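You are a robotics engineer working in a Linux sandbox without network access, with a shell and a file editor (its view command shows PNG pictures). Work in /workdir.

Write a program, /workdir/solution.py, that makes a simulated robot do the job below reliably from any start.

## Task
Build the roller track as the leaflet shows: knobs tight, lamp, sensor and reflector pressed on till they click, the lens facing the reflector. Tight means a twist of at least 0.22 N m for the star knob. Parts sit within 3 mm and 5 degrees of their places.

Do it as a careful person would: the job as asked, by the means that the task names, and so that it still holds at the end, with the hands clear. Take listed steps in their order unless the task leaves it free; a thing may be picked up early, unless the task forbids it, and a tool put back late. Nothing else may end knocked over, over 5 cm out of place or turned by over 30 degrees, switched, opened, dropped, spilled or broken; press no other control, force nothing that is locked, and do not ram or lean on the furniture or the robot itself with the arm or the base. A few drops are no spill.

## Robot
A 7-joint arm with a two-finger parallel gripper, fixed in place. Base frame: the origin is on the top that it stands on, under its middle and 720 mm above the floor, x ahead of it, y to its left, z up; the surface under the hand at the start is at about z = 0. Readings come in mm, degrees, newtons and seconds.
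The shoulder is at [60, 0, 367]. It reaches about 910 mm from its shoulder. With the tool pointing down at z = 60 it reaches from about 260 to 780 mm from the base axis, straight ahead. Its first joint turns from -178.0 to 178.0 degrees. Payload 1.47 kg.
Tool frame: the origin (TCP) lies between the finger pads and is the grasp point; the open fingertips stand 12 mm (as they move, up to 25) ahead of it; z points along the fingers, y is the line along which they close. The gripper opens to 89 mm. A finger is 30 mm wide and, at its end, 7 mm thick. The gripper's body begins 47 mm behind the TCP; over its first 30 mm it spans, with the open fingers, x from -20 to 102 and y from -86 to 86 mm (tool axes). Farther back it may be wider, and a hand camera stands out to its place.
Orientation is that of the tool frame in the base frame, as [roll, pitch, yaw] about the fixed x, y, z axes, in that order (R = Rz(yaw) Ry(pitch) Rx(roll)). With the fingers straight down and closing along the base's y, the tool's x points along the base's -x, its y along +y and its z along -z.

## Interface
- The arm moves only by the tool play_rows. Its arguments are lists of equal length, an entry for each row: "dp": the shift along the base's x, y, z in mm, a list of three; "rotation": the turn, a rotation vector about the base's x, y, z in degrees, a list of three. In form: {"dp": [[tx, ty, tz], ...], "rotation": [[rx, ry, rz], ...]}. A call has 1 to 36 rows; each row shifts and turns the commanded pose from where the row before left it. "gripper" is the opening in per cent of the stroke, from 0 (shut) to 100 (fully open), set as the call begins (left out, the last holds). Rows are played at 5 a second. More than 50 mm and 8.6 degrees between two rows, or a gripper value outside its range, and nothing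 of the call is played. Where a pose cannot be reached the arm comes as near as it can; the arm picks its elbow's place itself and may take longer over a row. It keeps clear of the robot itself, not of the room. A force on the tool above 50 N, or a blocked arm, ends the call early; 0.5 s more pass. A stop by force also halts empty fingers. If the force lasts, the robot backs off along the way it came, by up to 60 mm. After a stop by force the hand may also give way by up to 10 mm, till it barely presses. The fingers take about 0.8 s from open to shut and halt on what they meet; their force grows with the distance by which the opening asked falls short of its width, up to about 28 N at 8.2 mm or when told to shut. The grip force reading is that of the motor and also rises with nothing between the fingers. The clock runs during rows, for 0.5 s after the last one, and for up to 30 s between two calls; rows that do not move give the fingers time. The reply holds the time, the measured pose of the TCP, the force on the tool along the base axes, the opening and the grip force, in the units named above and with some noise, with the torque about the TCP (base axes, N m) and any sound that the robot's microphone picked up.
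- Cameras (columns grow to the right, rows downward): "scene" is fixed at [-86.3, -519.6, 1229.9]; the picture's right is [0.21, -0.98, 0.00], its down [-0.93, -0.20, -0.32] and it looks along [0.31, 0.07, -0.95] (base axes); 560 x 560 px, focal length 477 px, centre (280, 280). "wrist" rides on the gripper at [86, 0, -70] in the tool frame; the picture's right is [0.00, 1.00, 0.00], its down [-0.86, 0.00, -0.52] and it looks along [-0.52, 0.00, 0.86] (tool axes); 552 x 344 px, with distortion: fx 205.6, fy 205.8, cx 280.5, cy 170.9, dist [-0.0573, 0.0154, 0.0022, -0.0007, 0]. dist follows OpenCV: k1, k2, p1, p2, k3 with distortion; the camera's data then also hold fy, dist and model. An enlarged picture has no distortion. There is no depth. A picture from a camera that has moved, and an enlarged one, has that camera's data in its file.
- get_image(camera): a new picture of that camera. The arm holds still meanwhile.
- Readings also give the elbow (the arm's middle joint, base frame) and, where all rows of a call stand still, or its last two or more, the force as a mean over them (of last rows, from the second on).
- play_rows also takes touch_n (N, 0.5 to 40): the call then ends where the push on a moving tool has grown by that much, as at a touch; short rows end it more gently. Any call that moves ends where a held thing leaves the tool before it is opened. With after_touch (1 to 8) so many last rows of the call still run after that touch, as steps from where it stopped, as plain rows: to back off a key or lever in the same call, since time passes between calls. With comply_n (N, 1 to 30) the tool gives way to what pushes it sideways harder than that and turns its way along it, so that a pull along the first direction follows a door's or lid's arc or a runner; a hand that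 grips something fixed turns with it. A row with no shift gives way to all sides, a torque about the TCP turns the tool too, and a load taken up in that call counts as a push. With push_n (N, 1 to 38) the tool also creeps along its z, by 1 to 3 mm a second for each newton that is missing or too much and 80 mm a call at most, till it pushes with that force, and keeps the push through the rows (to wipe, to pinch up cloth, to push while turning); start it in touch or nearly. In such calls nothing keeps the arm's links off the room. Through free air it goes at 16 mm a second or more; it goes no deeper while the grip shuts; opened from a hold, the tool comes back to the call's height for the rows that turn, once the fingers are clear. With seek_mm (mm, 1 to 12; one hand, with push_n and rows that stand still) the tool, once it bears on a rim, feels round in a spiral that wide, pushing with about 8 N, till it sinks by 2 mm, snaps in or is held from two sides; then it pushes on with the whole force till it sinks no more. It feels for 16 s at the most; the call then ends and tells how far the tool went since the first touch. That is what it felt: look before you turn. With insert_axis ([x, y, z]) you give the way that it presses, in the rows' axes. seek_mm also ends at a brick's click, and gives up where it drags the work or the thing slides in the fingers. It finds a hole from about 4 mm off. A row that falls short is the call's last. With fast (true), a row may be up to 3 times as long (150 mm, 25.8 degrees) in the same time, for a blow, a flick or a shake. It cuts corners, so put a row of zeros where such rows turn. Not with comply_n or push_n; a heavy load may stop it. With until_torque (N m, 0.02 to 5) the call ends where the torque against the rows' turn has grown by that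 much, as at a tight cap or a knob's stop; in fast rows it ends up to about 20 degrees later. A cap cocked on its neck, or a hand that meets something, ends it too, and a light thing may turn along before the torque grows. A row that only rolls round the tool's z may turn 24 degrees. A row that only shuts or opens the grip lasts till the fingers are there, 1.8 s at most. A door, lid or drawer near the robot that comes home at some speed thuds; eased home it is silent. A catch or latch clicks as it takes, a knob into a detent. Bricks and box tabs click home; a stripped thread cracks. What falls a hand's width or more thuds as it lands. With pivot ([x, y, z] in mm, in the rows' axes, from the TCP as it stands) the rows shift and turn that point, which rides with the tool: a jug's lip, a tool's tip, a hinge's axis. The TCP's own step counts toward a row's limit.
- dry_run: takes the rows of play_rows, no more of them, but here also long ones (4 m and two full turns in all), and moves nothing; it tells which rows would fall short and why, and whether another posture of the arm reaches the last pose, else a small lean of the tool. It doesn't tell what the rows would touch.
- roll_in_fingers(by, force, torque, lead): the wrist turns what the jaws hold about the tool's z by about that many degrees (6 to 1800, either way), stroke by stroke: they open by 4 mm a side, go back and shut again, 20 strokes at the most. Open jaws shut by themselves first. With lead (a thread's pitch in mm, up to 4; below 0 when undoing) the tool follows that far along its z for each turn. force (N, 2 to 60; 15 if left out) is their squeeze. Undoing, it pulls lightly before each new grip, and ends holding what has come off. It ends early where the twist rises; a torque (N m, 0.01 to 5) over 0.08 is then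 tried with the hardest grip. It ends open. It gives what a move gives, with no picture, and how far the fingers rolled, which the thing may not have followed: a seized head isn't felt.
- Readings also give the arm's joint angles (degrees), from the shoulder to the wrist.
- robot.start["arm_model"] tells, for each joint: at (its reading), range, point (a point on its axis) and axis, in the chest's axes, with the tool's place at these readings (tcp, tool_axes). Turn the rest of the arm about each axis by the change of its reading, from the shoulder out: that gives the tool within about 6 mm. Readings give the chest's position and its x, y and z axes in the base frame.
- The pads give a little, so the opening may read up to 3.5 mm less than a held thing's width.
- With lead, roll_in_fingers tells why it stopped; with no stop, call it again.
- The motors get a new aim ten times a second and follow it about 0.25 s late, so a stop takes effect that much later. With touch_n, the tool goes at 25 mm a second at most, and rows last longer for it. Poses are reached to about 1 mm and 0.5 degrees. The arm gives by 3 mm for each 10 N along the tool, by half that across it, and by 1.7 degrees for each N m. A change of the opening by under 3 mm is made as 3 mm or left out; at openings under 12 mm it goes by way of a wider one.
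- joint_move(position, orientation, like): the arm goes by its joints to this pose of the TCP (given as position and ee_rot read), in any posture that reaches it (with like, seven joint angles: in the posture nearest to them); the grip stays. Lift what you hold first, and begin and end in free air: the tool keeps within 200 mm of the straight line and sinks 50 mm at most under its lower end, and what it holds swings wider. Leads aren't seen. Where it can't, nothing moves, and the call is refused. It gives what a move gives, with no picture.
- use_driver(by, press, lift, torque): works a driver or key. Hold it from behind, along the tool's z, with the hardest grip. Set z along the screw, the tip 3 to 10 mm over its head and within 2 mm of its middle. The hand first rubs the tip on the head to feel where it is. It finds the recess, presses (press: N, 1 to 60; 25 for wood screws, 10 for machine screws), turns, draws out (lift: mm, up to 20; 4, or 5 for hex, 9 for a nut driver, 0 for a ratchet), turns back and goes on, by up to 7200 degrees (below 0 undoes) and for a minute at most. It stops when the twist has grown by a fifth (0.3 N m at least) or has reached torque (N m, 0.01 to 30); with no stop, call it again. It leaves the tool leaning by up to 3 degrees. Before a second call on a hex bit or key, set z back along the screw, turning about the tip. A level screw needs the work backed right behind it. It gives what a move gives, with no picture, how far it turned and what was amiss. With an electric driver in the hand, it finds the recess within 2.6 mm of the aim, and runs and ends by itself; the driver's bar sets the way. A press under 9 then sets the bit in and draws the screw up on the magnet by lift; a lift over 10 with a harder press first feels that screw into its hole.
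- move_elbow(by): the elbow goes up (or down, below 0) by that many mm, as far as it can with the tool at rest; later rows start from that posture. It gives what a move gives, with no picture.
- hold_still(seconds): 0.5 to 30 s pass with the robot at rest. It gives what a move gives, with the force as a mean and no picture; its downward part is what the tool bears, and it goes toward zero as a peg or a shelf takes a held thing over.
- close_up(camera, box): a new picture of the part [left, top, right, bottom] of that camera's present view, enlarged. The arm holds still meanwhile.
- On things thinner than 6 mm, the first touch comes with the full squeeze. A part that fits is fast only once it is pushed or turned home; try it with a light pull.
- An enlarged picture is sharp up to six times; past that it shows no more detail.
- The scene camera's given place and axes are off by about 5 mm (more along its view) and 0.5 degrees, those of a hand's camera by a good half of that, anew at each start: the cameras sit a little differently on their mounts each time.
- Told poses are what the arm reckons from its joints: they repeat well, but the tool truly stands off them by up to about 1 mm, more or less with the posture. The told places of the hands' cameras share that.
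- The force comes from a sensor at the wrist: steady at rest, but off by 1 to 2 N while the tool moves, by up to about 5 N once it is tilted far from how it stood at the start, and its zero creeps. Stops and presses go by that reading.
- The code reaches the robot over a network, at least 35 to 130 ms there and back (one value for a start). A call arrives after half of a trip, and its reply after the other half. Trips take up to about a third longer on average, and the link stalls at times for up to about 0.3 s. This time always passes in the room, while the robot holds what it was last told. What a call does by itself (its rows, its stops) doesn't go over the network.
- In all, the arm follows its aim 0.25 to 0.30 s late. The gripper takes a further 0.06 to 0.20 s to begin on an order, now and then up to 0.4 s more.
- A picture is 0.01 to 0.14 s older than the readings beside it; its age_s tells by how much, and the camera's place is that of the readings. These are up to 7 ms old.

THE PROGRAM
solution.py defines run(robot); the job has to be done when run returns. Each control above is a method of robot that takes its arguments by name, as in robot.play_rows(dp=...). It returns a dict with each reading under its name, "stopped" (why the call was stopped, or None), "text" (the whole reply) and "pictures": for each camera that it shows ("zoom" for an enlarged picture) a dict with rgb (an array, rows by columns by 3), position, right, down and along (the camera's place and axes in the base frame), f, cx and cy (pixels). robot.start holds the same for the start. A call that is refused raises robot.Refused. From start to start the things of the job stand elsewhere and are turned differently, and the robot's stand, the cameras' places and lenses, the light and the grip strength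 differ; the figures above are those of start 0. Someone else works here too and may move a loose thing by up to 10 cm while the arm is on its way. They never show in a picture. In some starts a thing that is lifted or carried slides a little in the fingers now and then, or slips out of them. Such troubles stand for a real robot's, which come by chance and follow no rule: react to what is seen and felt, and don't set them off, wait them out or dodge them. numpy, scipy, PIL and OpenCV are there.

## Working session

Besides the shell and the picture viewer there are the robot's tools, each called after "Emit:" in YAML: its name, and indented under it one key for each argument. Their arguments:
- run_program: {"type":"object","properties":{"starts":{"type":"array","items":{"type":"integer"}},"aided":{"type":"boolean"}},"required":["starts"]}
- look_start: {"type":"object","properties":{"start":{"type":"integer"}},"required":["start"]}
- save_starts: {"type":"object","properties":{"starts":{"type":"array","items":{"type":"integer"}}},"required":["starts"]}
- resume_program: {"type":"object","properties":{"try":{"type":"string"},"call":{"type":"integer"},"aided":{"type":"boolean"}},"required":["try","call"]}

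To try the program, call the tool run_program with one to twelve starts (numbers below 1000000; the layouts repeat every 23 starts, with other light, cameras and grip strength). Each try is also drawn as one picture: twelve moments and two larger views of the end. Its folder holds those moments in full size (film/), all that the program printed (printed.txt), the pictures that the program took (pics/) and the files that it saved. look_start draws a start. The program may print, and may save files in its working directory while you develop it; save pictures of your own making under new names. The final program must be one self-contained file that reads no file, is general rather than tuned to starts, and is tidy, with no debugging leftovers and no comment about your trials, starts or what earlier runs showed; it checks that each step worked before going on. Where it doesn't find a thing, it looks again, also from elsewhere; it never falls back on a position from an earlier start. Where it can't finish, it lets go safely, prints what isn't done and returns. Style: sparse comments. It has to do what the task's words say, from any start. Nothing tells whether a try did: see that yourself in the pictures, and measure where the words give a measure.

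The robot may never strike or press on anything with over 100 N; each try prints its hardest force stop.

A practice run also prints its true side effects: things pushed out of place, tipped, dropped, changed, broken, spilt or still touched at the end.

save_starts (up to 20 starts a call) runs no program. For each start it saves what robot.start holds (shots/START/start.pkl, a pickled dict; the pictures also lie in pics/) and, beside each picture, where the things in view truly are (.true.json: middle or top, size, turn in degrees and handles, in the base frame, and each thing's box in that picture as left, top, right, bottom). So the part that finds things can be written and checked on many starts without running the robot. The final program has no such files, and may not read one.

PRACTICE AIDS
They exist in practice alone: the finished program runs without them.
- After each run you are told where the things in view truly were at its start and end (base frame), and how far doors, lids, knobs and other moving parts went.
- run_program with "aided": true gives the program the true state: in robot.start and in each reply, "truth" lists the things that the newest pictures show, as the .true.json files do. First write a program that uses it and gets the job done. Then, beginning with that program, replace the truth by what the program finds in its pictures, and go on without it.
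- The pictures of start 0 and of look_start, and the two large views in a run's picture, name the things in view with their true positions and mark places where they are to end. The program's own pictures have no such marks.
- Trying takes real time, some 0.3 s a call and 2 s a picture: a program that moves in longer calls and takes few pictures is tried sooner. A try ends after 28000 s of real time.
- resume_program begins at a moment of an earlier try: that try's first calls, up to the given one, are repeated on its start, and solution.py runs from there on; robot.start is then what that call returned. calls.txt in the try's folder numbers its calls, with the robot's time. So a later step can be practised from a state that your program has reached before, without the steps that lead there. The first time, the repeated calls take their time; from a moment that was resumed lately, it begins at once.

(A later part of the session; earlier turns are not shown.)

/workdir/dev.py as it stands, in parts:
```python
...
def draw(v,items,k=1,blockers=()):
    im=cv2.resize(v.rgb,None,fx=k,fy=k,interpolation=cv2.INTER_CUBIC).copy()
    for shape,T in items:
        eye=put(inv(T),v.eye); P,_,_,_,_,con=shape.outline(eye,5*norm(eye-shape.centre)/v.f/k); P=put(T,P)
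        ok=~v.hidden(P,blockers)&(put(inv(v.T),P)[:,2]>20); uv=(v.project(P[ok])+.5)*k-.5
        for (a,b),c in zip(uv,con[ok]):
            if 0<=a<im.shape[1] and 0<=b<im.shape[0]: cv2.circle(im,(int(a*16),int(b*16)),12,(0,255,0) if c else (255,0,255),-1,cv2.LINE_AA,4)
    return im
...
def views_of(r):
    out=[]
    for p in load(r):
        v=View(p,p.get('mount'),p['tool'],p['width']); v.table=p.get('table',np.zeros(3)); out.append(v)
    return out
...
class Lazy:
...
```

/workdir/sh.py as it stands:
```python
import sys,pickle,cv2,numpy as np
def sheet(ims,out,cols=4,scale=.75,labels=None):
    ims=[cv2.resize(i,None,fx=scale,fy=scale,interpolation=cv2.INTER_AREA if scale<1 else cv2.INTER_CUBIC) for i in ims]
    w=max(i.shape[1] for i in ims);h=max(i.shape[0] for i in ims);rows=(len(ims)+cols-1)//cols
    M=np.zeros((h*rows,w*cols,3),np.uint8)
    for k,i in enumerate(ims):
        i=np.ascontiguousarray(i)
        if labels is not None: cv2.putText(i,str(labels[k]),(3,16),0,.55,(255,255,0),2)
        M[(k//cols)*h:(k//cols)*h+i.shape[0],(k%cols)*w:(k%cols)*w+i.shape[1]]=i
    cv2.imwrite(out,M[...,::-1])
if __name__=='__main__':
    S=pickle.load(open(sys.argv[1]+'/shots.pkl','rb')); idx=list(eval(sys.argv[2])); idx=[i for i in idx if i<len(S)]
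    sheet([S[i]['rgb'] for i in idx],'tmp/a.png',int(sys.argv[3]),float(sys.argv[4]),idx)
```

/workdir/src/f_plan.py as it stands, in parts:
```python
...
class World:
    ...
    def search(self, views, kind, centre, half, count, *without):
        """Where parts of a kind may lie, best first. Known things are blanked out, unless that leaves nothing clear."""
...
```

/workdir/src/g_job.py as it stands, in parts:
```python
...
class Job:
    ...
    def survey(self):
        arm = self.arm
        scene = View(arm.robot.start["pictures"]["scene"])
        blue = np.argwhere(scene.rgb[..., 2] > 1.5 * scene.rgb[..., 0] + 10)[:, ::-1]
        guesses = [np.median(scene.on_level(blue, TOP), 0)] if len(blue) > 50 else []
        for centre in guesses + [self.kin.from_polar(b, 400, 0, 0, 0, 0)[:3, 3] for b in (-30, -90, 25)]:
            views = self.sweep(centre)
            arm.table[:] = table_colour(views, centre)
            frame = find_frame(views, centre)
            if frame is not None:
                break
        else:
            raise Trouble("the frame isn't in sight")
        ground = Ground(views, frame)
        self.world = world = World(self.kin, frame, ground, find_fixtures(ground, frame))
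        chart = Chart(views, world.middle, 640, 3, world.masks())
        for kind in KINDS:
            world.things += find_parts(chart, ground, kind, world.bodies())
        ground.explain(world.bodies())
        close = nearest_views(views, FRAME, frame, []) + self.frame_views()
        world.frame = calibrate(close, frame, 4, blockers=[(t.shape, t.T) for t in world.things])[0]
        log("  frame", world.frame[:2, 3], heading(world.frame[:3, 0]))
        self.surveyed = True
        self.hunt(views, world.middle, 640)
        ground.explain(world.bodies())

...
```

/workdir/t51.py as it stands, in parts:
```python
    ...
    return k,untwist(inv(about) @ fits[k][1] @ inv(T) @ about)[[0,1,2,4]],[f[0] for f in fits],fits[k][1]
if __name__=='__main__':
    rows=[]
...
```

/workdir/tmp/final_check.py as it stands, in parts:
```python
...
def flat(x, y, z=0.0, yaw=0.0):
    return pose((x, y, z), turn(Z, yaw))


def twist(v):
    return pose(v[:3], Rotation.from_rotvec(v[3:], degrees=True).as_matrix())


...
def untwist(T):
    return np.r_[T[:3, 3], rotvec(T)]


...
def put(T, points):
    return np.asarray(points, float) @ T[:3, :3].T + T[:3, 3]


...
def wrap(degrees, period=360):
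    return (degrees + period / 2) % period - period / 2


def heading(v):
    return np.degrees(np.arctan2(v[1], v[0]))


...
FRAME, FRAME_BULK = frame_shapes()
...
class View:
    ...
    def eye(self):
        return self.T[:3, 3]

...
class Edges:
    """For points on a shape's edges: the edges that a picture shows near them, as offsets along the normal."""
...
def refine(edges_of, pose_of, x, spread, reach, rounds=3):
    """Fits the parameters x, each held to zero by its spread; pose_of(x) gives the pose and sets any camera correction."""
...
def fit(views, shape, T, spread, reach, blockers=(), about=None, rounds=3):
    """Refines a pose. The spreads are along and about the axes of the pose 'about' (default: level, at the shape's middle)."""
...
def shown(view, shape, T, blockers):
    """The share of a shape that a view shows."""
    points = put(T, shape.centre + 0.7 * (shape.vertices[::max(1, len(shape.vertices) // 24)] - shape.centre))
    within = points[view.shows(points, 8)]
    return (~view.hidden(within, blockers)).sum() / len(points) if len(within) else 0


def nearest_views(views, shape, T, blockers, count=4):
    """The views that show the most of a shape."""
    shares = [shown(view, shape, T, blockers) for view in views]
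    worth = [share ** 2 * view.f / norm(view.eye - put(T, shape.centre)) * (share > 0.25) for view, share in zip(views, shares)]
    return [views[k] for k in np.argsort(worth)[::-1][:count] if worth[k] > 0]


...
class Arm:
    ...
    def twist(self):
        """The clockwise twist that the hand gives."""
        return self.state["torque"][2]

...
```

```bash
cd /workdir && cat runs/041_start95/printed.txt | cut -c1-220 | head -60; ls runs/041_start95; ls runs/*/shots.pkl | tr '\n' ' '
```

```text
frame [ 283.27 -190.04    0.  ] -89.59 mount [ 0.57 -5.18  1.57 -0.12  0.23 -0.28]
calls.txt
film
film.png
log.txt
pics
printed.txt
shots.pkl
solution.py
state00.pkl
runs/003_start7/shots.pkl runs/004_start7/shots.pkl runs/005_start7/shots.pkl runs/006_start7/shots.pkl runs/007_start0/shots.pkl runs/007_start1/shots.pkl runs/007_start10/shots.pkl runs/007_start11/shots.pkl runs/007_start2/shots.pkl runs/007_start3/shots.pkl runs/007_start4/shots.pkl runs/007_start5/shots.pkl runs/007_start6/shots.pkl runs/007_start7/shots.pkl runs/007_start8/shots.pkl runs/007_start9/shots.pkl runs/008_start7/shots.pkl runs/009_start7/shots.pkl runs/010_start10/shots.pkl runs/010_start7/shots.pkl runs/010_start8/shots.pkl runs/010_start9/shots.pkl runs/012_start7/shots.pkl runs/013_start7/shots.pkl runs/014_start7/shots.pkl runs/015_start0/shots.pkl runs/015_start1/shots.pkl runs/015_start2/shots.pkl runs/017_start0/shots.pkl runs/017_start2/shots.pkl runs/017_start3/shots.pkl runs/017_start4/shots.pkl runs/017_start5/shots.pkl runs/017_start6/shots.pkl runs/018_start0/shots.pkl runs/018_start5/shots.pkl runs/018_start6/shots.pkl runs/018_start7/shots.pkl runs/018_start8/shots.pkl runs/019_start0/shots.pkl runs/020_start1/shots.pkl runs/020_start10/shots.pkl runs/020_start11/shots.pkl runs/020_start2/shots.pkl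 runs/020_start3/shots.pkl runs/020_start4/shots.pkl runs/020_start9/shots.pkl runs/022_start25/shots.pkl runs/022_start28/shots.pkl runs/022_start30/shots.pkl runs/022_start32/shots.pkl runs/023_start25/shots.pkl runs/023_start28/shots.pkl runs/023_start30/shots.pkl runs/023_start32/shots.pkl runs/024_start30/shots.pkl runs/025_start12/shots.pkl runs/025_start13/shots.pkl runs/025_start14/shots.pkl runs/025_start15/shots.pkl runs/025_start16/shots.pkl runs/025_start17/shots.pkl runs/026_start18/shots.pkl runs/026_start19/shots.pkl runs/026_start20/shots.pkl runs/026_start21/shots.pkl runs/026_start22/shots.pkl runs/027_start35/shots.pkl runs/027_start37/shots.pkl runs/027_start38/shots.pkl runs/027_start39/shots.pkl runs/027_start42/shots.pkl runs/027_start45/shots.pkl runs/028_start41/shots.pkl runs/028_start43/shots.pkl runs/028_start44/shots.pkl runs/028_start46/shots.pkl runs/028_start47/shots.pkl runs/028_start48/shots.pkl runs/028_start49/shots.pkl runs/028_start58/shots.pkl runs/029_start50/shots.pkl runs/029_start51/shots.pkl runs/029_start52/shots.pkl runs/029_start53/shots.pkl runs/029_start54/shots.pkl runs/029_start55/shots.pkl runs/029_start56/shots.pkl runs/029_start57/shots.pkl runs/029_start59/shots.pkl runs/029_start63/shots.pkl runs/030_start53/shots.pkl runs/030_start56/shots.pkl runs/030_start59/shots.pkl runs/030_start64/shots.pkl runs/030_start65/shots.pkl runs/030_start67/shots.pkl runs/030_start68/shots.pkl runs/030_start69/shots.pkl runs/032_start70/shots.pkl runs/032_start73/shots.pkl runs/032_start78/shots.pkl runs/032_start79/shots.pkl runs/032_start80/shots.pkl runs/032_start81/shots.pkl runs/032_start82/shots.pkl runs/032_start83/shots.pkl runs/041_start95/shots.pkl 
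```

```bash
cd /workdir && for f in runs/0[23]*/printed.txt; do if grep -q calibrate $f; then echo "$(basename $(dirname $f)) $(grep calibrate $f | sed -n 3p | cut -c1-100) | $(grep calibrate $f | sed -n 4p | cut -c1-110) $(grep -m1 '  frame \[' $f | cut -c1-70)"; fi; done | sed 's/calibrate//g; s/  */ /g' | tail -50
```

```text
(no output)
```

```bash
cd /workdir && cut -c1-200 runs/041_start95/log.txt | grep -v "^ *[0-9]" | head -30; for f in runs/0{25,26,27,28,29,30,32}*/log.txt; do echo "$(basename $(dirname $f)) $(grep calibrate $f | sed -n 4p | cut -c1-110) $(grep -m1 'frame \[' $f | cut -c1-70)"; done | sed 's/calibrate//g; s/  */ /g' | tail -52
```

```text
    . 1.8 play_ [0.0 0.0 124.4] {'gripper': 100.0} p[458.4 64.2 399.9] r[179.8 -0.2 179.9] F[0.1 -0.5 -0.2] T[0.08 0.01 -0.01] w88.9/0.1 q[82 -33 -58 118 -28 82 -146]  
    . 7.3 joint  {} p[448.5 182.6 379.5] r[-180.0 -0.1 -64.7] F[0.0 -0.5 0.1] T[0.07 -0.01 0.0] w88.9/0.1 q[28 -9 -2 118 0 71 90]  
    . 8.4 hold_  {'seconds': 0.5} p[448.5 182.5 379.7] r[-180.0 -0.1 -64.7] F[0.02 -0.52 0.12] T[0.06 0.01 0.0] w88.9/0.1 q[28 -9 -2 118 0 71 90]  
    # picture 0
    # picture 1
    . 10.2 joint  {} p[488.3 -36.8 379.4] r[179.9 0.2 -95.0] F[0.0 -0.3 0.2] T[0.04 0.0 0.0] w88.9/0.1 q[-5 -9 0 118 0 71 90]  
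    . 11.3 hold_  {'seconds': 0.5} p[488.6 -36.0 380.3] r[179.9 0.1 -94.8] F[0.11 -0.43 0.11] T[0.04 0.03 0.0] w88.9/0.0 q[-4 -9 0 118 0 71 90]  
    # picture 2
    # picture 3
    . 13.8 joint  {} p[413.6 -244.0 380.1] r[179.8 0.2 -124.8] F[0.0 -0.4 0.1] T[0.06 -0.01 -0.01] w88.9/0.0 q[-34 -9 0 118 0 71 90]  
    . 14.9 hold_  {'seconds': 0.5} p[413.5 -244.2 380.0] r[179.8 0.2 -124.8] F[-0.11 -0.43 0.17] T[0.05 -0.01 0.0] w88.9/0.1 q[-34 -9 0 118 0 71 90]  
    # picture 4
    # picture 5
    . 16.7 joint  {} p[242.9 -388.4 379.9] r[180.0 0.0 -154.9] F[0.1 0.0 0.4] T[-0.01 0.02 0.0] w88.9/0.1 q[-63 -9 -2 118 0 71 90]  
    . 17.8 hold_  {'seconds': 0.5} p[243.5 -388.1 379.8] r[180.0 -0.1 -154.8] F[0.11 -0.34 0.21] T[0.06 0.03 0.0] w88.9/0.0 q[-63 -9 -2 118 0 71 90]  
    # picture 6
    # picture 7
    . 20.2 joint  {} p[47.7 -429.4 379.5] r[179.9 0.0 178.3] F[0.0 -0.4 0.2] T[0.06 0.0 -0.01] w88.9/0.0 q[-89 -9 -3 118 0 71 90]  
    . 21.3 hold_  {'seconds': 0.5} p[47.7 -429.4 379.5] r[179.9 0.0 178.3] F[0.06 -0.4 0.34] T[0.07 0.0 -0.01] w88.9/0.0 q[-89 -9 -3 118 0 71 90]  
    # picture 8
    # picture 9
    . 26.7 joint  {} p[23.6 -428.6 379.7] r[-180.0 0.0 -5.0] F[-0.1 -0.8 0.2] T[0.11 -0.02 0.0] w88.9/0.1 q[-89 -9 -6 118 -1 71 -89]  
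    . 27.8 hold_  {'seconds': 0.5} p[23.7 -428.6 379.7] r[-180.0 0.0 -5.0] F[-0.1 -0.56 0.17] T[0.09 -0.03 0.0] w88.9/0.1 q[-89 -9 -6 118 -1 71 -89]  
    # picture 10
    # picture 11
    . 30.3 joint  {} p[241.6 -389.1 379.6] r[-179.9 0.0 25.0] F[0.0 -0.3 0.2] T[0.05 0.0 0.0] w88.9/0.1 q[-63 -9 -2 118 0 71 -90]  
    . 31.4 hold_  {'seconds': 0.5} p[241.6 -389.1 379.5] r[-179.9 0.0 25.0] F[-0.12 -0.39 0.17] T[0.07 -0.03 0.0] w88.9/0.1 q[-63 -9 -2 118 0 71 -90]  
    # picture 12
    # picture 13
    . 33.1 joint  {} p[412.7 -244.9 379.5] r[-179.8 0.3 55.2] F[-0.1 -0.3 0.6] T[0.05 -0.02 0.0] w88.9/0.0 q[-33 -9 -1 118 0 71 -90]  
025_start15 [ 0.06 0.25 0.02 -3.51 -1.7 -3.93 0.12 -0.08 -0.24] 0.73 frame [ 283.28419168 -289.46838096] 90.06961082592909
025_start16 [ 0.09 0.02 -0.05 -0.47 1.82 1.16 0.19 -0.28 -0.03] 0.79 frame [282.81182587 10.19308981] -90.07747854865866
025_start17 [ 0.15 -0.25 0.07 0.12 0. 1.32 0.42 0.26 0.09] 0.78 frame [ 283.12420787 -289.9218701 ] -89.95044916916659
026_start18 [-0.17 -0.32 0.12 1.42 1.31 3.98 0.28 -0.26 0.05] 0.75 frame [ 283.03361788 -290.12846774] -89.95644156754443
026_start19 [-0.05 0.21 0.02 0.31 -0.07 -2.8 0.1 0.19 -0. ] 0.85 frame [283.18671109 210.03399434] -90.01200064226438
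026_start20 [-0.01 0.04 0.03 -3.28 1.83 4.05 -0. -0.13 -0.17] 0.81 frame [ 282.81289838 -190.51002463] -90.02148601713495
026_start21 [-0.34 0.03 0.04 -1.54 0.87 1.14 0.03 0.03 -0.16] 0.78 frame [ 283.07352659 -290.58927537] -89.99134250520116
026_start22 [ 0.39 -0.06 -0.02 0.24 -2.62 3.46 0.19 0.07 -0.04] 0.81 frame [284.34372086 310.501697 ] -89.98483424969822
027_start35 [-0.17 -0.3 -0.07 1.78 0.56 -3.66 0.01 -0.03 -0.2 ] 0.82 frame [283.80576586 9.78423957] -90.04723606545062
027_start37 [ 0.04 -0.78 -0.06 1.26 -0.01 -2.59 0.18 0.01 -0.15] 0.78 frame [283.51195717 308.94796493] -90.19225509355199
027_start38 [ 0.28 -0.17 0.01 0.24 4.4 3.64 0.46 -0.24 0.03] 0.79 frame [ 282.94687078 -289.32453761] -89.99903569380888
027_start39 [-0.05 -0.1 -0.01 1.33 0.34 1.51 -0.07 -0.49 -0.27] 0.85 frame [282.96525208 9.66668324] -90.02191143277037
027_start42 [ 0.47 -0.08 -0.06 0.5 -1.74 -0.51 0.26 0. -0.16] 0.81 frame [282.34801614 210.09381736] -90.03426334628375
027_start45 [ 0.13 -0. 0.05 -0.3 0.83 -6.82 0.06 0.34 -0.04] 0.83 frame [283.51220107 310.17696189] -89.95202516007386
028_start41 [ 0.17 0.13 0. -1.34 -1.02 3.25 0.03 -0.29 -0.07] 0.84 frame [ 283.68357602 -289.76048404] -90.01663637899799
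028_start43 [-0.32 -0.17 -0. 1.96 -1.34 -0.29 0.04 -0.08 -0.03] 0.81 frame [ 283.42609294 -190.25865576] -89.93295976592141
028_start44 [ 0.67 0.11 0.05 1.32 -0.54 2.24 -0.05 -0.02 -0.11] 0.8 frame [ 282.52017872 -289.80163347] -89.96267631249849
028_start46 [ 0.46 -0.24 0.04 -2.15 0.39 2.2 0.22 0.14 -0.22] 0.83 frame [ 233.58437174 -339.85579005] -90.04297554107694
028_start47 [-0.01 -0.29 -0.07 0.61 2.93 -1.24 -0.07 -0.16 0.04] 0.84 frame [ 283.35327339 -289.2342296 ] -90.05484804216896
028_start48 [ 0.3 0.18 -0.02 1.37 0.33 2.07 0.08 -0.09 0.22] 0.82 frame [ 282.90635725 -289.9552578 ] -90.08867187651813
028_start49 [ 0.04 -0.03 0.02 -1.65 1.14 -2.51 0.02 -0.22 -0.15] 0.82 frame [ 282.07309598 -190.1542093 ] -90.03334437775992
028_start58 [ 0.56 -0.02 0.05 1.87 0.11 -3.51 0.11 0.11 -0.08] 0.8 frame [283.68963329 10.3434862 ] -89.9459258517122
029_start50 [-0.16 0.03 0.02 2.54 -0.89 1.35 0.34 -0.13 0.17] 0.81 frame [ 283.29838119 -290.95847143] -90.14512709144869
029_start51 [-0.16 -0.06 0.04 1.9 1.46 0.24 -0.35 -0.12 0.33] 0.78 frame [ 283.53547463 -290.71054212] -90.0465693652405
029_start52 [-0.05 -0.34 0.03 -1.24 0.52 -1.85 0.12 0.13 0.16] 0.75 frame [476.68431083 -75.42024891] -45.04755693536464
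029_start53 [-0.12 0.47 -0. 1.33 -0.98 4.74 0.04 0.03 0.1 ] 0.84 frame [ 282.49007121 -289.78767889] -90.00232358102538
029_start54 [ 0.16 -0.52 0.08 0.67 3.59 1.75 0.3 -0.28 -0.24] 0.79 frame [ 283.76235929 -290.22265301] -89.94237965257959
029_start55 [ 0.11 -0.04 0.01 2.74 2.19 -1.72 0.17 -0.1 0. ] 0.85 frame [ 283.02893083 -289.71506231] -89.87250137619496
029_start56 [ 0.25 0.04 0.16 0.67 -1.1 4.25 0.08 0.22 -0.11] 0.85 frame [ 441.0938107 -110.86873699] -44.94220544195139
029_start57 [ 0.35 -0.18 -0.02 -3.19 1.3 -6.36 0.04 0.1 0.02] 0.81 frame [ 283.63438674 -289.91960408] -90.05205915699908
029_start59 [ 0.2 -0.15 0.03 -0.43 -2.51 3.95 0.08 -0.24 0. ] 0.79 frame [ 282.62341459 -190.15622121] -89.97799494575288
029_start63 [ 0.36 -0.16 0.04 -1.8 0.14 -3.06 0.11 0.17 0.11] 0.77 frame [ 282.83410856 -289.99449075] -90.06144450551727
030_start52 
030_start53 [ 0.06 0.42 -0.02 1.43 -1.23 4.7 0. 0.01 0.13] 0.84 frame [ 282.5126772 -289.82646272] -90.02509371273202
030_start55 [ 0.13 -0.04 0.02 2.77 2.19 -1.79 0.16 -0.09 -0.01] 0.84 frame [ 283.03364427 -289.74711122] -89.86199437203477
030_start56 [ 0.31 -0.03 0.04 0.64 -0.93 4.32 0.12 0.2 -0.02] 0.85 frame [ 441.02515804 -110.97320849] -45.03079024883082
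030_start59 [ 0.2 -0.12 0.02 -0.29 -2.34 3.96 0.1 -0.28 0.03] 0.78 frame [ 282.66386125 -190.119927 ] -90.02866600008318
030_start63 
030_start64 [ 0.42 -0.47 -0.02 0.47 0.14 2.06 0.05 0.7 -0.39] 0.82 frame [ 282.77333021 -290.31299998] -90.05620536038083
030_start65 [ 0.39 0.3 -0.01 0.89 0.9 1.08 -0.01 -0.01 -0.17] 0.76 frame [282.43650226 209.81534267] -90.02695088174879
030_start66 [ 0.29 0.08 -0.02 0.05 -0.26 -2.02 -0.2 0.01 -0.65] 0.85 frame [ 283.08420957 -190.32617477] -90.08924158031824
030_start67 [-0.53 0.18 -0.01 0.19 3.48 1.88 0.11 -0.01 0.05] 0.84 frame [ 282.74789206 -289.93835606] -90.13632086106935
030_start68 [ 0.05 -0.27 -0.04 1.47 2.18 5.15 0.16 -0.18 -0.05] 0.81 frame [283.15916355 309.26548619] -90.18092191951108
030_start69 [ 0.11 -0.18 0.03 0.35 0.85 -5.41 -0.01 -0.11 -0.13] 0.87 frame [ 233.32443287 -339.90959001] -90.07530278555028
032_start70 [ 0.16 -0.35 0.11 -3.59 -1.49 -1.31 0.18 0.12 -0.28] 0.8 frame [ 283.35884464 -289.71483844] -89.94634677517745
032_start73 [ 0.3 0.02 0.1 0.19 -0.79 5.29 0.15 -0.36 0.17] 0.81 frame [ 282.73613997 -289.54545889] -89.9905094428549
032_start78 [ 0.34 -0.14 -0.01 -2.46 1.16 1.24 -0.11 0.05 0.22] 0.77 frame [ 281.45945314 -290.17872385] -90.07686475350759
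032_start79 [ 0.29 -0.03 0.11 1.46 0.11 -0.74 -0.04 -0.11 -0.13] 0.75 frame [ 440.52305854 -110.96032275] -44.97364506139475
032_start80 [ 0.26 0.06 -0.01 -0.19 -1.72 4.67 0.01 -0.01 0.07] 0.83 frame [ 282.87944306 -290.20504617] -90.02997296154115
032_start81 [-0.2 0.15 -0.01 1.24 -0. -2.31 0.01 0.01 -0.19] 0.77 frame [283.47716895 9.39103776] -90.02994229169246
032_start82 [ 0.17 0.23 -0.02 0.05 -0.68 -4.79 0.2 -0.02 0.08] 0.83 frame [ 282.37630608 -190.11000959] -90.06290727365717
032_start83 [-0.04 -0.17 0.05 -0.52 1.87 4.7 -0.04 -0.01 -0.14] 0.76 frame [283.3239731 310.16233569] -89.9591734583909
```

```bash
cd /workdir && grep -v "^    [.#]" runs/041_start95/log.txt | cut -c1-200 | head -14; cat > t_cal.py <<'E'
from dev import *
V=views_of('041_start95')
print(len(V))
m=np.eye(4)
for v in V: v.mount=m
F=flat(283.27,-190.04,0,-89.59)
m[:]=twist([0.57,-5.18,1.57,-0.12,0.23,-0.28])
ims=[draw(v,[(FRAME,F)],1) for v in V[20:23]]
print([i.shape for i in ims])
cv2.imwrite('tmp/a.png',cv2.resize(np.vstack(ims),None,fx=0.85,fy=0.85)[...,::-1])
E
python3 t_cal.py
```

```text
   calibrate [ 5.59  0.57  0.4   2.79 -2.27  1.64  0.28 -0.08 -0.21] 0.77
   frames [(90, 0.53), (90, 0.55), (90, 0.58), (90, 0.54), (90, 0.51), (90, 0.55), (90, 0.45), (-90, 0.52), (-90, 0.58), (-90, 0.76), (-90, 0.76), (-90, 0.53), (-90, 0.46), (-90, 0.43)]
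   calibrate [-0.19  0.38 -0.12  2.7  -4.07  2.19  0.02 -0.08 -0.09] 0.82
   calibrate [ 0.01  0.    0.    2.69 -4.06  2.2   0.02 -0.08 -0.09] 0.82
   leaflet [ 499. -133.] -89 0.7 0.52
   leaflet [ 655. -429.] -32 0.33 0.17
   tray [322. 134.] 0 0.49 0.76
   cand guide rail [ 455. -464.   11.] -90 contrast 0.97 score 0.90
   cand guide rail [ 435. -145.   11.] 86 contrast 0.95 score 0.97
   cand end stop [ 367. -418.   22.] -1 contrast 0.83 score 0.91
   cand steel roller [561. 178.  17.] 8 contrast 0.92 score 0.61
   cand steel roller [400. 133.  18.] 1 contrast 0.83 score 0.55
   cand steel roller [244.  71.  20.] 0 contrast 0.82 score 0.74
   cand steel roller [244. 133.  22.] 0 contrast 0.80 score 0.71
24
[(347, 552, 3), (347, 552, 3), (347, 552, 3)]
```

View /workdir/tmp/a.png

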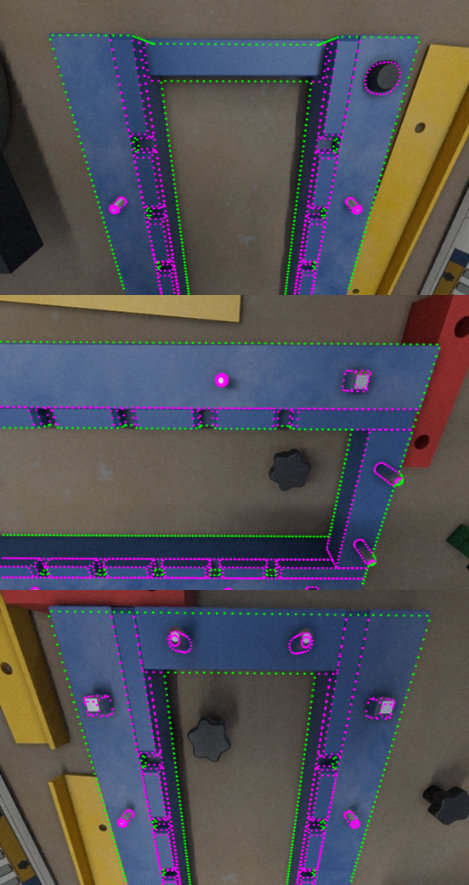

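```bash
cd /workdir && grep -v "^    [.#]" runs/041_start95/log.txt | cut -c1-200 | grep -A3 "calibrate" | tail -8; grep -B3 -A1 "# picture 2[0-3]" runs/041_start95/log.txt | cut -c1-200
```

```text
   leaflet [ 499. -133.] -89 0.7 0.52
   leaflet [ 655. -429.] -32 0.33 0.17
   tray [322. 134.] 0 0.49 0.76
--
   calibrate [ 0.28 -1.06  0.13  0.57 -5.18  1.57 -0.12  0.23 -0.28] 0.75
  frame [ 283.27163469 -190.04204579] -89.5901163785062
  known [('rail', 435, -145, 11, 86, 0.96), ('rail', 455, -464, 11, -90, 0.93), ('stop', 367, -418, 22, -1, 0.87), ('roller', 244, 71, 20, 0, 0.78), ('roller', 561, 178, 17, 8, 0.75), ('roller', 244, 
STEP 0 steel roller calls 55 t 75.9
    . 58.3 play_ [-164.9 -291.7 -209.6] {'gripper': 100.0} p[284.5 -108.7 171.0] r[179.7 -0.2 90.8] F[-0.2 -0.3 0.3] T[0.05 -0.02 0.0] w88.9/0.1 q[-6 -30 -25 172 -20 37 -103]  
    . 59.5 move_  {'by': 200} p[284.6 -108.4 170.8] r[179.7 -0.2 90.8] F[-0.3 -0.3 0.2] T[0.06 -0.04 0.0] w88.9/0.0 q[-22 -28 -6 172 -4 36 -114]  {'out of reach approached as far as the arm can': 'row
    . 60.6 hold_  {'seconds': 0.5} p[284.4 -108.7 170.7] r[179.7 -0.2 90.3] F[-0.04 -0.3 -0.04] T[0.09 -0.02 0.0] w88.9/0.1 q[-22 -28 -6 172 -4 36 -114]  
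    # picture 20
    . 64.4 play_ [0.4 -181.1 -0.7] {'gripper': 100.0} p[285.3 -290.1 169.8] r[-179.8 0.0 0.3] F[-0.2 -0.4 0.5] T[0.06 -0.02 0.0] w88.9/0.1 q[-42 -2 -10 149 -1 33 -52]  
    . 65.5 hold_  {'seconds': 0.5} p[285.2 -289.8 169.7] r[-179.8 0.0 0.4] F[-0.14 -0.45 0.41] T[0.05 -0.02 0.0] w88.9/0.2 q[-42 -2 -10 149 -1 33 -52]  
    # picture 21
    . 69.1 play_ [-0.4 0.0 0.3] {'gripper': 100.0} p[285.1 -290.0 169.3] r[179.7 0.2 -89.5] F[0.1 -0.6 0.2] T[0.09 0.03 0.01] w88.9/0.1 q[-44 -2 -8 149 -1 33 38]  
    . 70.2 hold_  {'seconds': 0.5} p[285.1 -290.0 169.3] r[179.7 0.2 -89.4] F[0.12 -0.49 0.19] T[0.09 0.04 0.0] w88.9/0.1 q[-44 -2 -8 149 -1 33 38]  
    # picture 22
    . 73.8 play_ [-1.0 140.2 0.7] {'gripper': 100.0} p[284.1 -149.0 170.0] r[-179.7 -0.3 -179.8] F[-0.1 -0.4 0.4] T[0.06 -0.01 0.0] w88.9/0.0 q[-46 -23 15 168 10 34 140]  
    . 74.8 move_  {'by': 200} p[284.3 -149.3 170.2] r[-179.8 -0.2 -179.7] F[0.0 -0.3 0.4] T[0.05 0.01 0.0] w88.9/0.1 q[-46 -23 15 168 10 34 140]  {'out of reach approached as far as the arm can': 'row
    . 75.9 hold_  {'seconds': 0.5} p[284.3 -149.2 170.2] r[-179.7 -0.2 -179.7] F[0.07 -0.33 0.33] T[0.04 0.03 0.0] w88.9/0.0 q[-46 -23 15 168 10 34 140]  
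    # picture 23
   calibrate [ 0.28 -1.06  0.13  0.57 -5.18  1.57 -0.12  0.23 -0.28] 0.75
```

```bash
cd /workdir && cat > t_cal.py <<'E'
from dev import *
import sys
V=views_of('041_start95')
m=np.eye(4)
for v in V: v.mount=m
F=flat(283.27,-190.04,0,-89.59)
M0=[0.57,-5.18,1.57,-0.12,0.23,-0.28]
m[:]=twist(M0)
for k,v in enumerate(V):
    s=shown(v,FRAME,F,[])
    if s>0.25:
        T,q,n=fit([v],FRAME,F,[5,5,0,0,0,2],4)
        print(k,round(s,2),T[:2,3],round(heading(T[:3,0]),2),round(q,2),int(n), 'tool yaw',round(heading(v.tool[:3,0])))
def cal(views, frame, reach, prior):
    def pose_of(x):
        views[0].mount[:] = twist(x[3:])
        return frame @ flat(x[0], x[1], 0, x[2])
    def edges_of(now, within):
        return [Edges(v, FRAME, now, within, (), 10, None) for v in views]
    x, quality, _ = refine(edges_of, pose_of, np.r_[0, 0, 0, untwist(views[0].mount)], prior, reach)
    T=pose_of(x); print('  ',T[:2,3],round(heading(T[:3,0]),2),x[3:],round(quality,2)); return T
wide=nearest_views(V[:20],FRAME,F,[],10)
for name,views in (('4+close',wide[:4]+V[20:]),('10+close',wide+V[20:]),('close',V[20:]),('4+close-20',wide[:4]+V[21:]),('wide',wide)):
    for prior in ([9,9,2,2,2,3,.3,.3,.3],[9,9,2,4,4,5,.6,.6,.6]):
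        m[:]=twist([2.69,-4.06,2.2,0.02,-0.08,-0.09]); print(name,prior[3],end='')
        cal(views,flat(284,-189,0,-90),4,prior)
E
python3 t_cal.py
```

```text
3 0.44 [ 285.68 -190.79] -89.26 0.85 440 tool yaw -95
5 0.88 [ 284.01 -190.76] -89.39 0.83 644 tool yaw -125
6 0.36 [ 283.88 -190.69] -89.42 0.83 302 tool yaw -155
7 0.88 [ 283.42 -189.94] -89.42 0.78 672 tool yaw -155
9 0.4 [ 283.27 -188.26] -89.46 0.8 313 tool yaw 178
12 0.68 [ 283.28 -189.66] -89.38 0.72 745 tool yaw 25
13 0.28 [ 283.7  -189.76] -89.53 0.75 337 tool yaw 25
14 1.0 [ 283.88 -189.58] -89.45 0.82 817 tool yaw 55
15 0.4 [ 283.69 -190.1 ] -89.37 0.89 270 tool yaw 55
16 0.52 [ 284.85 -190.79] -89.36 0.82 475 tool yaw 85
18 0.32 [ 286.09 -187.92] -89.51 0.75 292 tool yaw 115
20 0.44 [ 283.25 -189.34] -89.56 0.77 777 tool yaw 90
21 0.76 [ 282.75 -190.27] -89.53 0.8 892 tool yaw 0
22 0.56 [ 283.05 -192.01] -89.58 0.77 832 tool yaw -89
23 0.84 [ 283.33 -190.3 ] -89.62 0.78 953 tool yaw -180
4+close 2   [ 283.27 -190.04] -89.6 [ 0.62 -5.17  1.58 -0.11  0.22 -0.27] 0.74
4+close 4   [ 283.27 -190.04] -89.6 [ 0.61 -5.18  1.58 -0.12  0.22 -0.27] 0.74
10+close 2   [ 283.5  -190.08] -89.73 [ 1.08 -4.75  1.6  -0.07  0.12 -0.16] 0.73
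10+close 4   [ 283.5  -190.08] -89.73 [ 1.08 -4.76  1.6  -0.07  0.12 -0.16] 0.73
close 2   [ 283.27 -190.37] -89.97 [ 2.79 -3.45  2.08  0.27 -0.26 -0.06] 0.75
close 4   [ 283.27 -190.38] -89.98 [ 2.84 -3.43  2.09  0.27 -0.27 -0.05] 0.75
4+close-20 2   [ 283.32 -190.18] -89.61 [ 0.53 -5.23  1.46 -0.12  0.23 -0.27] 0.74
4+close-20 4   [ 283.31 -190.18] -89.61 [ 0.51 -5.26  1.46 -0.13  0.23 -0.27] 0.74
wide 2   [ 284.34 -189.95] -89.7 [ 2.51 -3.9   2.37  0.06 -0.05 -0.1 ] 0.8
wide 4   [ 284.34 -189.95] -89.7 [ 2.53 -3.96  2.35  0.05 -0.05 -0.1 ] 0.8
```

```bash
cd /workdir && nproc && cat > t_cal2.py <<'E'
from dev import *
import sys,re,multiprocessing as mp
def one(r):
    L=open(f'runs/{r}/log.txt').read()
    mm=re.search(r'frame \[ *([-\d.]+) +([-\d.]+) *\] ([-\d.]+)',L)
    if not mm: return ''
    n=len(re.findall('# picture',L[:mm.start()]))
    V=Lazy(r)[:n]
    close=[v for v in V if v.tool[2,3]<200]; wide=[v for v in V if v.tool[2,3]>=200]
    F=flat(float(mm[1]),float(mm[2]),0,float(mm[3]))
    cl=re.findall(r'calibrate \[([^\]]*)\]',L[:mm.start()])
    M=np.array(cl[-2].split(),float)[3:]
    m=np.eye(4)
    for v in V: v.mount=m
    def cal(views, frame, reach, prior):
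        def pose_of(x):
            views[0].mount[:] = twist(x[3:])
            return frame @ flat(x[0], x[1], 0, x[2])
        def edges_of(now, within):
            return [Edges(v, FRAME, now, within, (), 10, None) for v in views]
        x, quality, _ = refine(edges_of, pose_of, np.r_[0, 0, 0, untwist(views[0].mount)], prior, reach)
        return pose_of(x),x[3:],quality
    out=[]
    m[:]=twist(M); w=nearest_views(wide,FRAME,F,[])
    for views in (w+close,close):
        m[:]=twist(M)
        T,x,q=cal(views,F,4,[9,9,2,2,2,3,.3,.3,.3])
        # where a point under the tool is seen, for the mount's effect
        e=put(twist(x),(0,0,150))-(0,0,150)
        out.append((T[0,3],T[1,3],wrap(heading(T[:3,0]),45),*e,q))
    return r,len(close),np.array(out)
if __name__=='__main__':
    runs=[p.split('/')[-2] for p in sorted(glob.glob('runs/0[234]*/shots.pkl')) if int(p.split('/')[-2][:3])>=25]
    with mp.Pool(4) as P: R=[x for x in P.map(one,runs) if x]
    for r,n,o in R: print(r,n,o[0,2].round(2),o[1,2].round(2),'d',(o[1]-o[0]).round(2)[[0,1,3,4,5]],o[:,6].round(2))
    A=np.array([o for _,_,o in R]); print('yaw rms',np.sqrt((A[:,:,2]**2).mean(0)))
E
time python3 t_cal2.py
```

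```text
2
025_start12 3 0.08 -0.0 d [ 0.05 -0.08  0.23  0.11  0.01] [0.79 0.78]
025_start13 4 0.01 0.14 d [ 0.01 -0.02  0.    0.11 -0.08] [0.81 0.83]
025_start14 4 -0.01 -0.01 d [ 0.09  0.03  0.04  0.22 -0.05] [0.75 0.76]
025_start15 4 0.04 0.06 d [-0.03 -0.02  0.01  0.28  0.02] [0.68 0.74]
025_start16 3 -0.07 -0.23 d [ 0.14 -0.19  0.53  0.25 -0.04] [0.78 0.74]
025_start17 4 0.03 0.06 d [-0.07 -0.02  0.19  0.09  0.09] [0.75 0.77]
026_start18 4 0.03 0.09 d [-0.04  0.    0.09  0.12 -0.  ] [0.71 0.73]
026_start19 4 -0.01 0.07 d [ 0.03  0.11 -0.03  0.22 -0.05] [0.83 0.83]
026_start20 4 -0.02 0.04 d [-0.02  0.    0.06  0.14 -0.04] [0.77 0.79]
026_start21 4 0.0 0.02 d [ 0.02  0.    0.22  0.16 -0.01] [0.76 0.77]
026_start22 4 0.02 -0.06 d [ 0.01 -0.12  0.34  0.11  0.21] [0.79 0.81]
027_start35 3 -0.05 -0.19 d [-0.   -0.13  0.41  0.13  0.23] [0.8  0.79]
027_start37 4 -0.19 -0.16 d [-0.16  0.01  0.1   0.04  0.16] [0.76 0.79]
027_start38 4 -0.02 -0.05 d [-0.02 -0.07  0.16  0.2   0.02] [0.74 0.78]
027_start39 3 -0.02 -0.11 d [ 0.01 -0.02  0.3   0.16  0.23] [0.85 0.8 ]
027_start42 4 -0.04 -0.13 d [ 0.05 -0.07  0.3   0.21  0.1 ] [0.79 0.79]
027_start45 4 0.05 0.1 d [-0.02  0.02  0.19  0.07  0.07] [0.8  0.81]
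028_start41 4 -0.02 0.02 d [-0.02 -0.06  0.23  0.11  0.05] [0.83 0.83]
028_start43 4 0.06 0.05 d [-0.1   0.11  0.1   0.15  0.15] [0.76 0.79]
028_start44 4 0.04 0.01 d [ 0.04 -0.06  0.16  0.16  0.05] [0.8  0.81]
028_start46 4 -0.05 -0.01 d [-0.03 -0.08  0.11  0.2  -0.06] [0.79 0.85]
028_start47 4 -0.07 -0.04 d [-0.09 -0.01  0.09  0.09  0.13] [0.81 0.83]
028_start48 4 -0.09 -0.01 d [ 0.01 -0.03  0.21  0.15  0.05] [0.77 0.83]
028_start49 4 -0.04 0.02 d [ 0.04 -0.06  0.19  0.38 -0.11] [0.8 0.8]
028_start58 3 0.06 -0.07 d [ 0.03 -0.19  0.47  0.2   0.24] [0.78 0.77]
029_start50 4 -0.15 -0.1 d [-0.01 -0.01  0.16  0.14  0.04] [0.79 0.8 ]
029_start51 4 -0.05 -0.02 d [ 0.01 -0.    0.14  0.12  0.06] [0.77 0.78]
029_start52 4 -0.06 -0.05 d [-0.05 -0.03  0.15  0.1   0.01] [0.7  0.74]
029_start53 4 -0.01 -0.02 d [ 0.09 -0.02  0.17  0.11 -0.01] [0.79 0.84]
029_start54 4 0.03 0.02 d [-0.07 -0.08  0.21  0.17  0.02] [0.74 0.79]
029_start55 4 0.12 0.14 d [ 0.   -0.01  0.13  0.12  0.09] [0.81 0.84]
029_start56 4 0.05 0.13 d [-0.02 -0.04 -0.02  0.11  0.05] [0.81 0.84]
029_start57 4 -0.07 -0.08 d [-0.04 -0.07  0.28  0.22  0.01] [0.77 0.82]
029_start59 4 0.02 -0.02 d [ 0.   -0.06  0.23  0.12 -0.07] [0.78 0.77]
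029_start63 4 -0.07 -0.08 d [-0.03 -0.06  0.18  0.11  0.09] [0.73 0.73]
030_start53 4 -0.04 0.01 d [ 0.09 -0.05  0.11  0.19  0.02] [0.79 0.83]
030_start56 4 -0.04 -0.02 d [ 0.02 -0.04  0.12  0.11  0.11] [0.81 0.85]
030_start59 4 -0.03 -0.02 d [-0.02 -0.04  0.19  0.12 -0.08] [0.78 0.77]
030_start64 4 -0.08 -0.13 d [-0.06 -0.07  0.27  0.18  0.05] [0.8  0.82]
030_start65 4 -0.03 -0.07 d [ 0.16 -0.03  0.17  0.42 -0.05] [0.75 0.73]
030_start67 4 -0.15 -0.1 d [0.01 0.05 0.16 0.13 0.08] [0.81 0.84]
030_start68 4 -0.17 -0.14 d [-0.06  0.02  0.05  0.05 -0.  ] [0.78 0.79]
030_start69 4 -0.08 -0.05 d [-0.05 -0.02  0.08  0.19  0.11] [0.84 0.86]
032_start70 4 0.05 0.11 d [-0.06 -0.06  0.22  0.13 -0.03] [0.79 0.81]
032_start73 4 0.0 -0.01 d [ 0.04 -0.03  0.1   0.19  0.05] [0.8  0.78]
032_start78 4 -0.1 -0.11 d [-0.04 -0.06  0.26  0.18 -0.01] [0.72 0.76]
032_start79 4 0.02 0.05 d [ 0.02 -0.05  0.12  0.09  0.03] [0.73 0.73]
032_start80 4 -0.03 0.0 d [ 0.01 -0.07  0.14  0.29 -0.02] [0.8  0.86]
032_start81 3 -0.03 -0.28 d [ 0.08 -0.3   0.65  0.26  0.29] [0.77 0.73]
032_start82 4 -0.06 -0.05 d [ 0.02 -0.03  0.22  0.25 -0.08] [0.78 0.82]
032_start83 4 0.06 0.13 d [-0.04  0.05  0.15  0.08  0.04] [0.71 0.75]
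041_start95 4 0.4 0.01 d [ 0.01 -0.36  0.92  0.74  0.5 ] [0.74 0.75]
yaw rms [0.09 0.09]
real	0m13.303s
user	0m23.562s
sys	0m0.954s
```

```bash
cd /workdir && python3 - <<'E'
s=open('t_cal2.py').read()
s=s.replace("""    for views in (w+close,close):
        m[:]=twist(M)
        T,x,q=cal(views,F,4,[9,9,2,2,2,3,.3,.3,.3])
""","""    W=nearest_views(wide,FRAME,F,[],10)
    for views in (w+close,close,W,None):
        m[:]=twist(M)
        if views is None:
            y=(out[1][2]+out[2][2])/2
            T,x,q=cal(close,F@flat(0,0,0,y-wrap(heading(F[:3,0]),45)),4,[9,9,0,2,2,3,.3,.3,.3])
        else: T,x,q=cal(views,F,4,[9,9,2,2,2,3,.3,.3,.3])
""")
s=s.replace("print(r,n,o[0,2].round(2),o[1,2].round(2),'d',(o[1]-o[0]).round(2)[[0,1,3,4,5]],o[:,6].round(2))","print(r,n,o[:,2].round(2),'d',(o[3]-o[0]).round(2)[[0,1,3,4,5]]) if np.abs(o[:,2]).max()>.17 else 0")
open('t_cal3.py','w').write(s)
E
python3 t_cal3.py
```

```text
025_start16 3 [-0.07 -0.23 -0.02 -0.13] d [ 0.1  -0.13  0.38  0.24 -0.07]
027_start35 3 [-0.05 -0.19  0.   -0.1 ] d [-0.05 -0.07  0.26  0.09  0.19]
027_start37 4 [-0.19 -0.16 -0.13 -0.15] d [-0.17  0.01  0.09  0.04  0.15]
029_start50 4 [-0.15 -0.1  -0.19 -0.14] d [ 0.   -0.02  0.22  0.17  0.07]
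030_start68 4 [-0.17 -0.14 -0.13 -0.14] d [-0.06  0.02  0.06  0.05 -0.01]
032_start81 3 [-0.03 -0.28 -0.01 -0.14] d [ 0.02 -0.18  0.42  0.17  0.2 ]
041_start95 4 [0.4  0.01 0.3  0.15] d [-0.06 -0.21  0.81  0.54  0.35]
yaw rms [0.09 0.09 0.09 0.07]
```

```bash
cd /workdir && grep -n "^class Ground" -A52 src/d_find.py && grep -n "^class Thing" -A46 src/d_find.py && grep -c "  drag " runs/0{25,26,27,28,29,30,32}*/log.txt | grep -v ":0" ; cat src/z_dbg.py | sed -n 40,84p
```

```text
249:class Ground:
250-    """Where the table is, and what stands on it that the job has no name for."""
251-
252-    def __init__(self, views, frame):
253-        self.frame, self.unknown = frame, True
254-        self.extend(views)
255-
256-    def extend(self, views):
257-        self.chart = Chart(views, self.frame[:3, 3], 850, 5, [(STAND, np.eye(4))])
258-        self.unknown &= self.chart.level("table", 0)[0] < 0.5
259-        wide = cv2.morphologyEx((~self.unknown).astype("u1"), cv2.MORPH_OPEN, np.ones((5, 5)))
260-        _, labels, stats, _ = cv2.connectedComponentsWithStats(wide | self.chart.covered([(FRAME_BULK, self.frame)], [TOP], 30))
261-        cells = np.argwhere(labels == 1 + stats[1:, 4].argmax())[:, ::-1]
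262-        self.top = cv2.fillConvexPoly(np.zeros_like(wide), cv2.convexHull(cells), 1)
263-        self.top[self.chart.covered([(STAND, np.eye(4))], [84], 0)] = 0
264-        self.explain([])
265-
266-    def holds(self, points):
267-        return self.chart.at(cv2.erode(self.top, np.ones((5, 5))), points) > 0.5
268-
269-    def explain(self, bodies, margin=14):
270-        """Whatever else hides the table is taken to be the taller, the wider it is."""
271-        self.unknown &= ~self.chart.covered(bodies, [2, 15, 30, TOP - 2], margin)
272-        unknown = cv2.morphologyEx(self.unknown.astype("u1"), cv2.MORPH_OPEN, np.ones((2, 2)))
273-        self.clutter = unknown * (30 + 2 * self.chart.cell * cv2.distanceTransform(unknown, cv2.DIST_L2, 3))
274-
275-
276-def table_colour(views, centre):
277-    """The prevailing colour round a place."""
278-    points = np.c_[np.dstack(np.meshgrid(*[np.arange(-280, 281, 12)] * 2)).reshape(-1, 2) + centre[:2], np.zeros(47 * 47)]
279-    colours = np.vstack([v.sample(v.project(points[v.shows(points)])) for v in views if v.shows(points).any()])
280-    colours = colours[colours[:, 1] > colours[:, 2] + 0.06]
281-    colour = np.median(colours, 0)
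282-    for within in (0.1, 0.06, 0.06):
283-        colour = np.median(colours[norm(colours[:, 1:] - colour[1:]) < within], 0)
284-    return colour
285-
286-
287-def find_frame(views, centre):
288-    """The frame's pose, or None. Also corrects the hand camera's place, which all the views share."""
289-    chart = Chart(views, centre, 550, 5)
290-    inner = [(-200, 200, 62, 100), (-200, 200, -100, -62)]
291-    outer = [(-150, 150, -25, 25), (-200, 200, 125, 150), (-200, 200, -150, -125), (220, 245, -100, 100), (-245, -220, -100, 100)]
292-    for _, T in chart.peaks("blue", TOP - 4, inner, outer, range(0, 180, 3), 1):
293-        views = nearest_views(views, FRAME, T, [], 10)
294-        T = calibrate(views, T @ pose((-12, 0, 0)), 26, lambda points, tone, contour: contour & (np.abs(points[:, 0]) < 160))[0]
295-        guesses = [T @ flat(12 + slide, 0, 0, yaw) @ pose((-12, 0, 0)) for yaw in (0, 180) for slide in range(-30, 31, 10)]
296-        fits = [fit(views, FRAME, guess, [10, 4, 0, 0, 0, 1], 12) for guess in guesses]
297-        log("   frames", [(round(heading(T[:3, 0])), round(float(q * agreement(views, FRAME, T)), 2)) for T, q, _ in fits])
298-        T = max(fits, key=lambda row: row[1] * agreement(views, FRAME, row[0]))[0]
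299-        T, quality = calibrate(views, calibrate(views, T, 10)[0], 3)
300-        if quality > 0.5:
301-            return T
112:class Thing:
113-    def __init__(self, kind, T, score=1.0):
114-        self.kind, self.T, self.score = kind, T, score
115-        self.shape, self.bulk = SHAPES[kind], BULKS[kind]
116-        self.fitted, self.sure, self.examined = False, True, False
117-        self.failed, self.bumps, self.snags, self.bad_places, self.drags = [], [], [], [], 0
118-
119-    @property
120-    def centre(self):
121-        return put(self.T, self.shape.centre)
122-
123-    @property
124-    def points(self):
125-        return put(self.T, part_points(self.kind))
126-
127-    @property
128-    def felt(self):
129-        """What the fingers have met beside the thing, where it lies now."""
130-        return [body for centre, body in self.bumps if norm(centre - self.centre) < 8]
131-
132-    @property
133-    def is_long(self):
134-        return self.shape.radius > 40
135-
136-    @property
137-    def is_upright(self):
138-        return self.T[2, 2] > 0.99
139-
140-    @property
141-    def rest(self):
142-        return min(KINDS[self.kind].rests, key=lambda rest: self.T[2, :3] @ rest[0])
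143-
144-
145-def shown(view, shape, T, blockers):
146-    """The share of a shape that a view shows."""
147-    points = put(T, shape.centre + 0.7 * (shape.vertices[::max(1, len(shape.vertices) // 24)] - shape.centre))
148-    within = points[view.shows(points, 8)]
149-    return (~view.hidden(within, blockers)).sum() / len(points) if len(within) else 0
150-
151-
152-def nearest_views(views, shape, T, blockers, count=4):
153-    """The views that show the most of a shape."""
154-    shares = [shown(view, shape, T, blockers) for view in views]
155-    worth = [share ** 2 * view.f / norm(view.eye - put(T, shape.centre)) * (share > 0.25) for view, share in zip(views, shares)]
156-    return [views[k] for k in np.argsort(worth)[::-1][:count] if worth[k] > 0]
157-
158-
runs/025_start12/log.txt:1
runs/027_start45/log.txt:2
runs/028_start44/log.txt:1
runs/028_start46/log.txt:4
runs/028_start49/log.txt:1
runs/028_start58/log.txt:3
runs/029_start50/log.txt:2
runs/029_start51/log.txt:1
runs/029_start52/log.txt:2
runs/030_start69/log.txt:2
runs/032_start70/log.txt:1
runs/032_start73/log.txt:3
runs/032_start81/log.txt:2
        return f
def checkpoint(job, k):
    w = job.world; views, clear = w.ground.chart.views, w.ground.chart.clear; w.ground.chart.views = w.ground.chart.clear = []
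    d = dict(k=k, calls=job.arm.robot.n, frame=w.frame, ground=w.ground.__dict__ | dict(chart=w.ground.chart.__dict__), fixtures=[(b is LEAFLET_BULK, T) for b, T in w.fixtures[1:] if b is not WALL],
             things=[(t.kind, t.T, t.fitted) for t in w.things], mount=job.arm.mount, table=job.arm.table, start=job.arm.robot.start,
             steps=[w.things.index(s.thing) if s.thing else None for s in job.steps])
    pickle.dump(d, open(f'state{k:02d}.pkl', 'wb')); log(f'STEP {k} {job.steps[k].kind if k < 16 else "end"} calls {job.arm.robot.n} t {job.arm.state["t"]}')
    w.ground.chart.views, w.ground.chart.clear = views, clear
def restore(robot, path):
    d = pickle.load(open(path, 'rb')); r = Counted(robot, d['calls']); r.start = d['start']; job = Job(r)
    job.arm.mount[:] = d['mount']; job.arm.table[:] = d['table']; job.arm.wait()
    job.world = world_from(d, job.kin); job.surveyed = True
    for s, k in zip(job.steps, d['steps']): s.thing = None if k is None else job.world.things[k]
    return job
def world_from(d, kin=None):
    g = Ground.__new__(Ground); g.__dict__ = dict(d['ground']); g.chart = Chart.__new__(Chart); g.chart.__dict__ = d['ground']['chart']; g.frame = d['ground'].get('frame', d['frame'])
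    w = World(kin or Kinematics(d['start']), d['frame'], g, [(LEAFLET_BULK if l else TRAY_BULK, T) for l, T in d['fixtures']] + [(WALL, T) for l, T in d['fixtures'][:1] if l])
    for kind, T, fitted in d['things']:
        w.things.append(Thing(kind, T)); w.things[-1].fitted = fitted
    return w
RESUME = None
INJECT = {}
_move = Job.move
_rng = np.random.default_rng()
def _inject(self, path, step, **o):
    if self.held and step == 32 and len(path) > 2 and INJECT.get(self.held.kind, 0) > 0 and _rng.random() < INJECT[self.held.kind]:
        INJECT[self.held.kind] -= 1 if INJECT[self.held.kind] >= 1 else 0.2
        k = _rng.integers(1, len(path)); log('INJECT', self.held.kind, k, len(path))
        _move(self, path[:k], step)
        self.arm.follow(path[k:k + 4], step, opening=self.arm.width + 14)
        self.arm.grip(0)
        self.check_grip()
    _move(self, path, step, **o)
Job.move = _inject
def run(robot):
    import traceback
    job = restore(robot, RESUME) if RESUME else Job(Counted(robot))
    JOB.append(job)
    try:
        job.build()
    except Exception as e:
        log(traceback.format_exc()); print('FAILED', repr(e)[:200], sum(bool(s.thing) for s in job.steps))
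    try: job.finish()
    except Exception: log(traceback.format_exc())
    dump()
```

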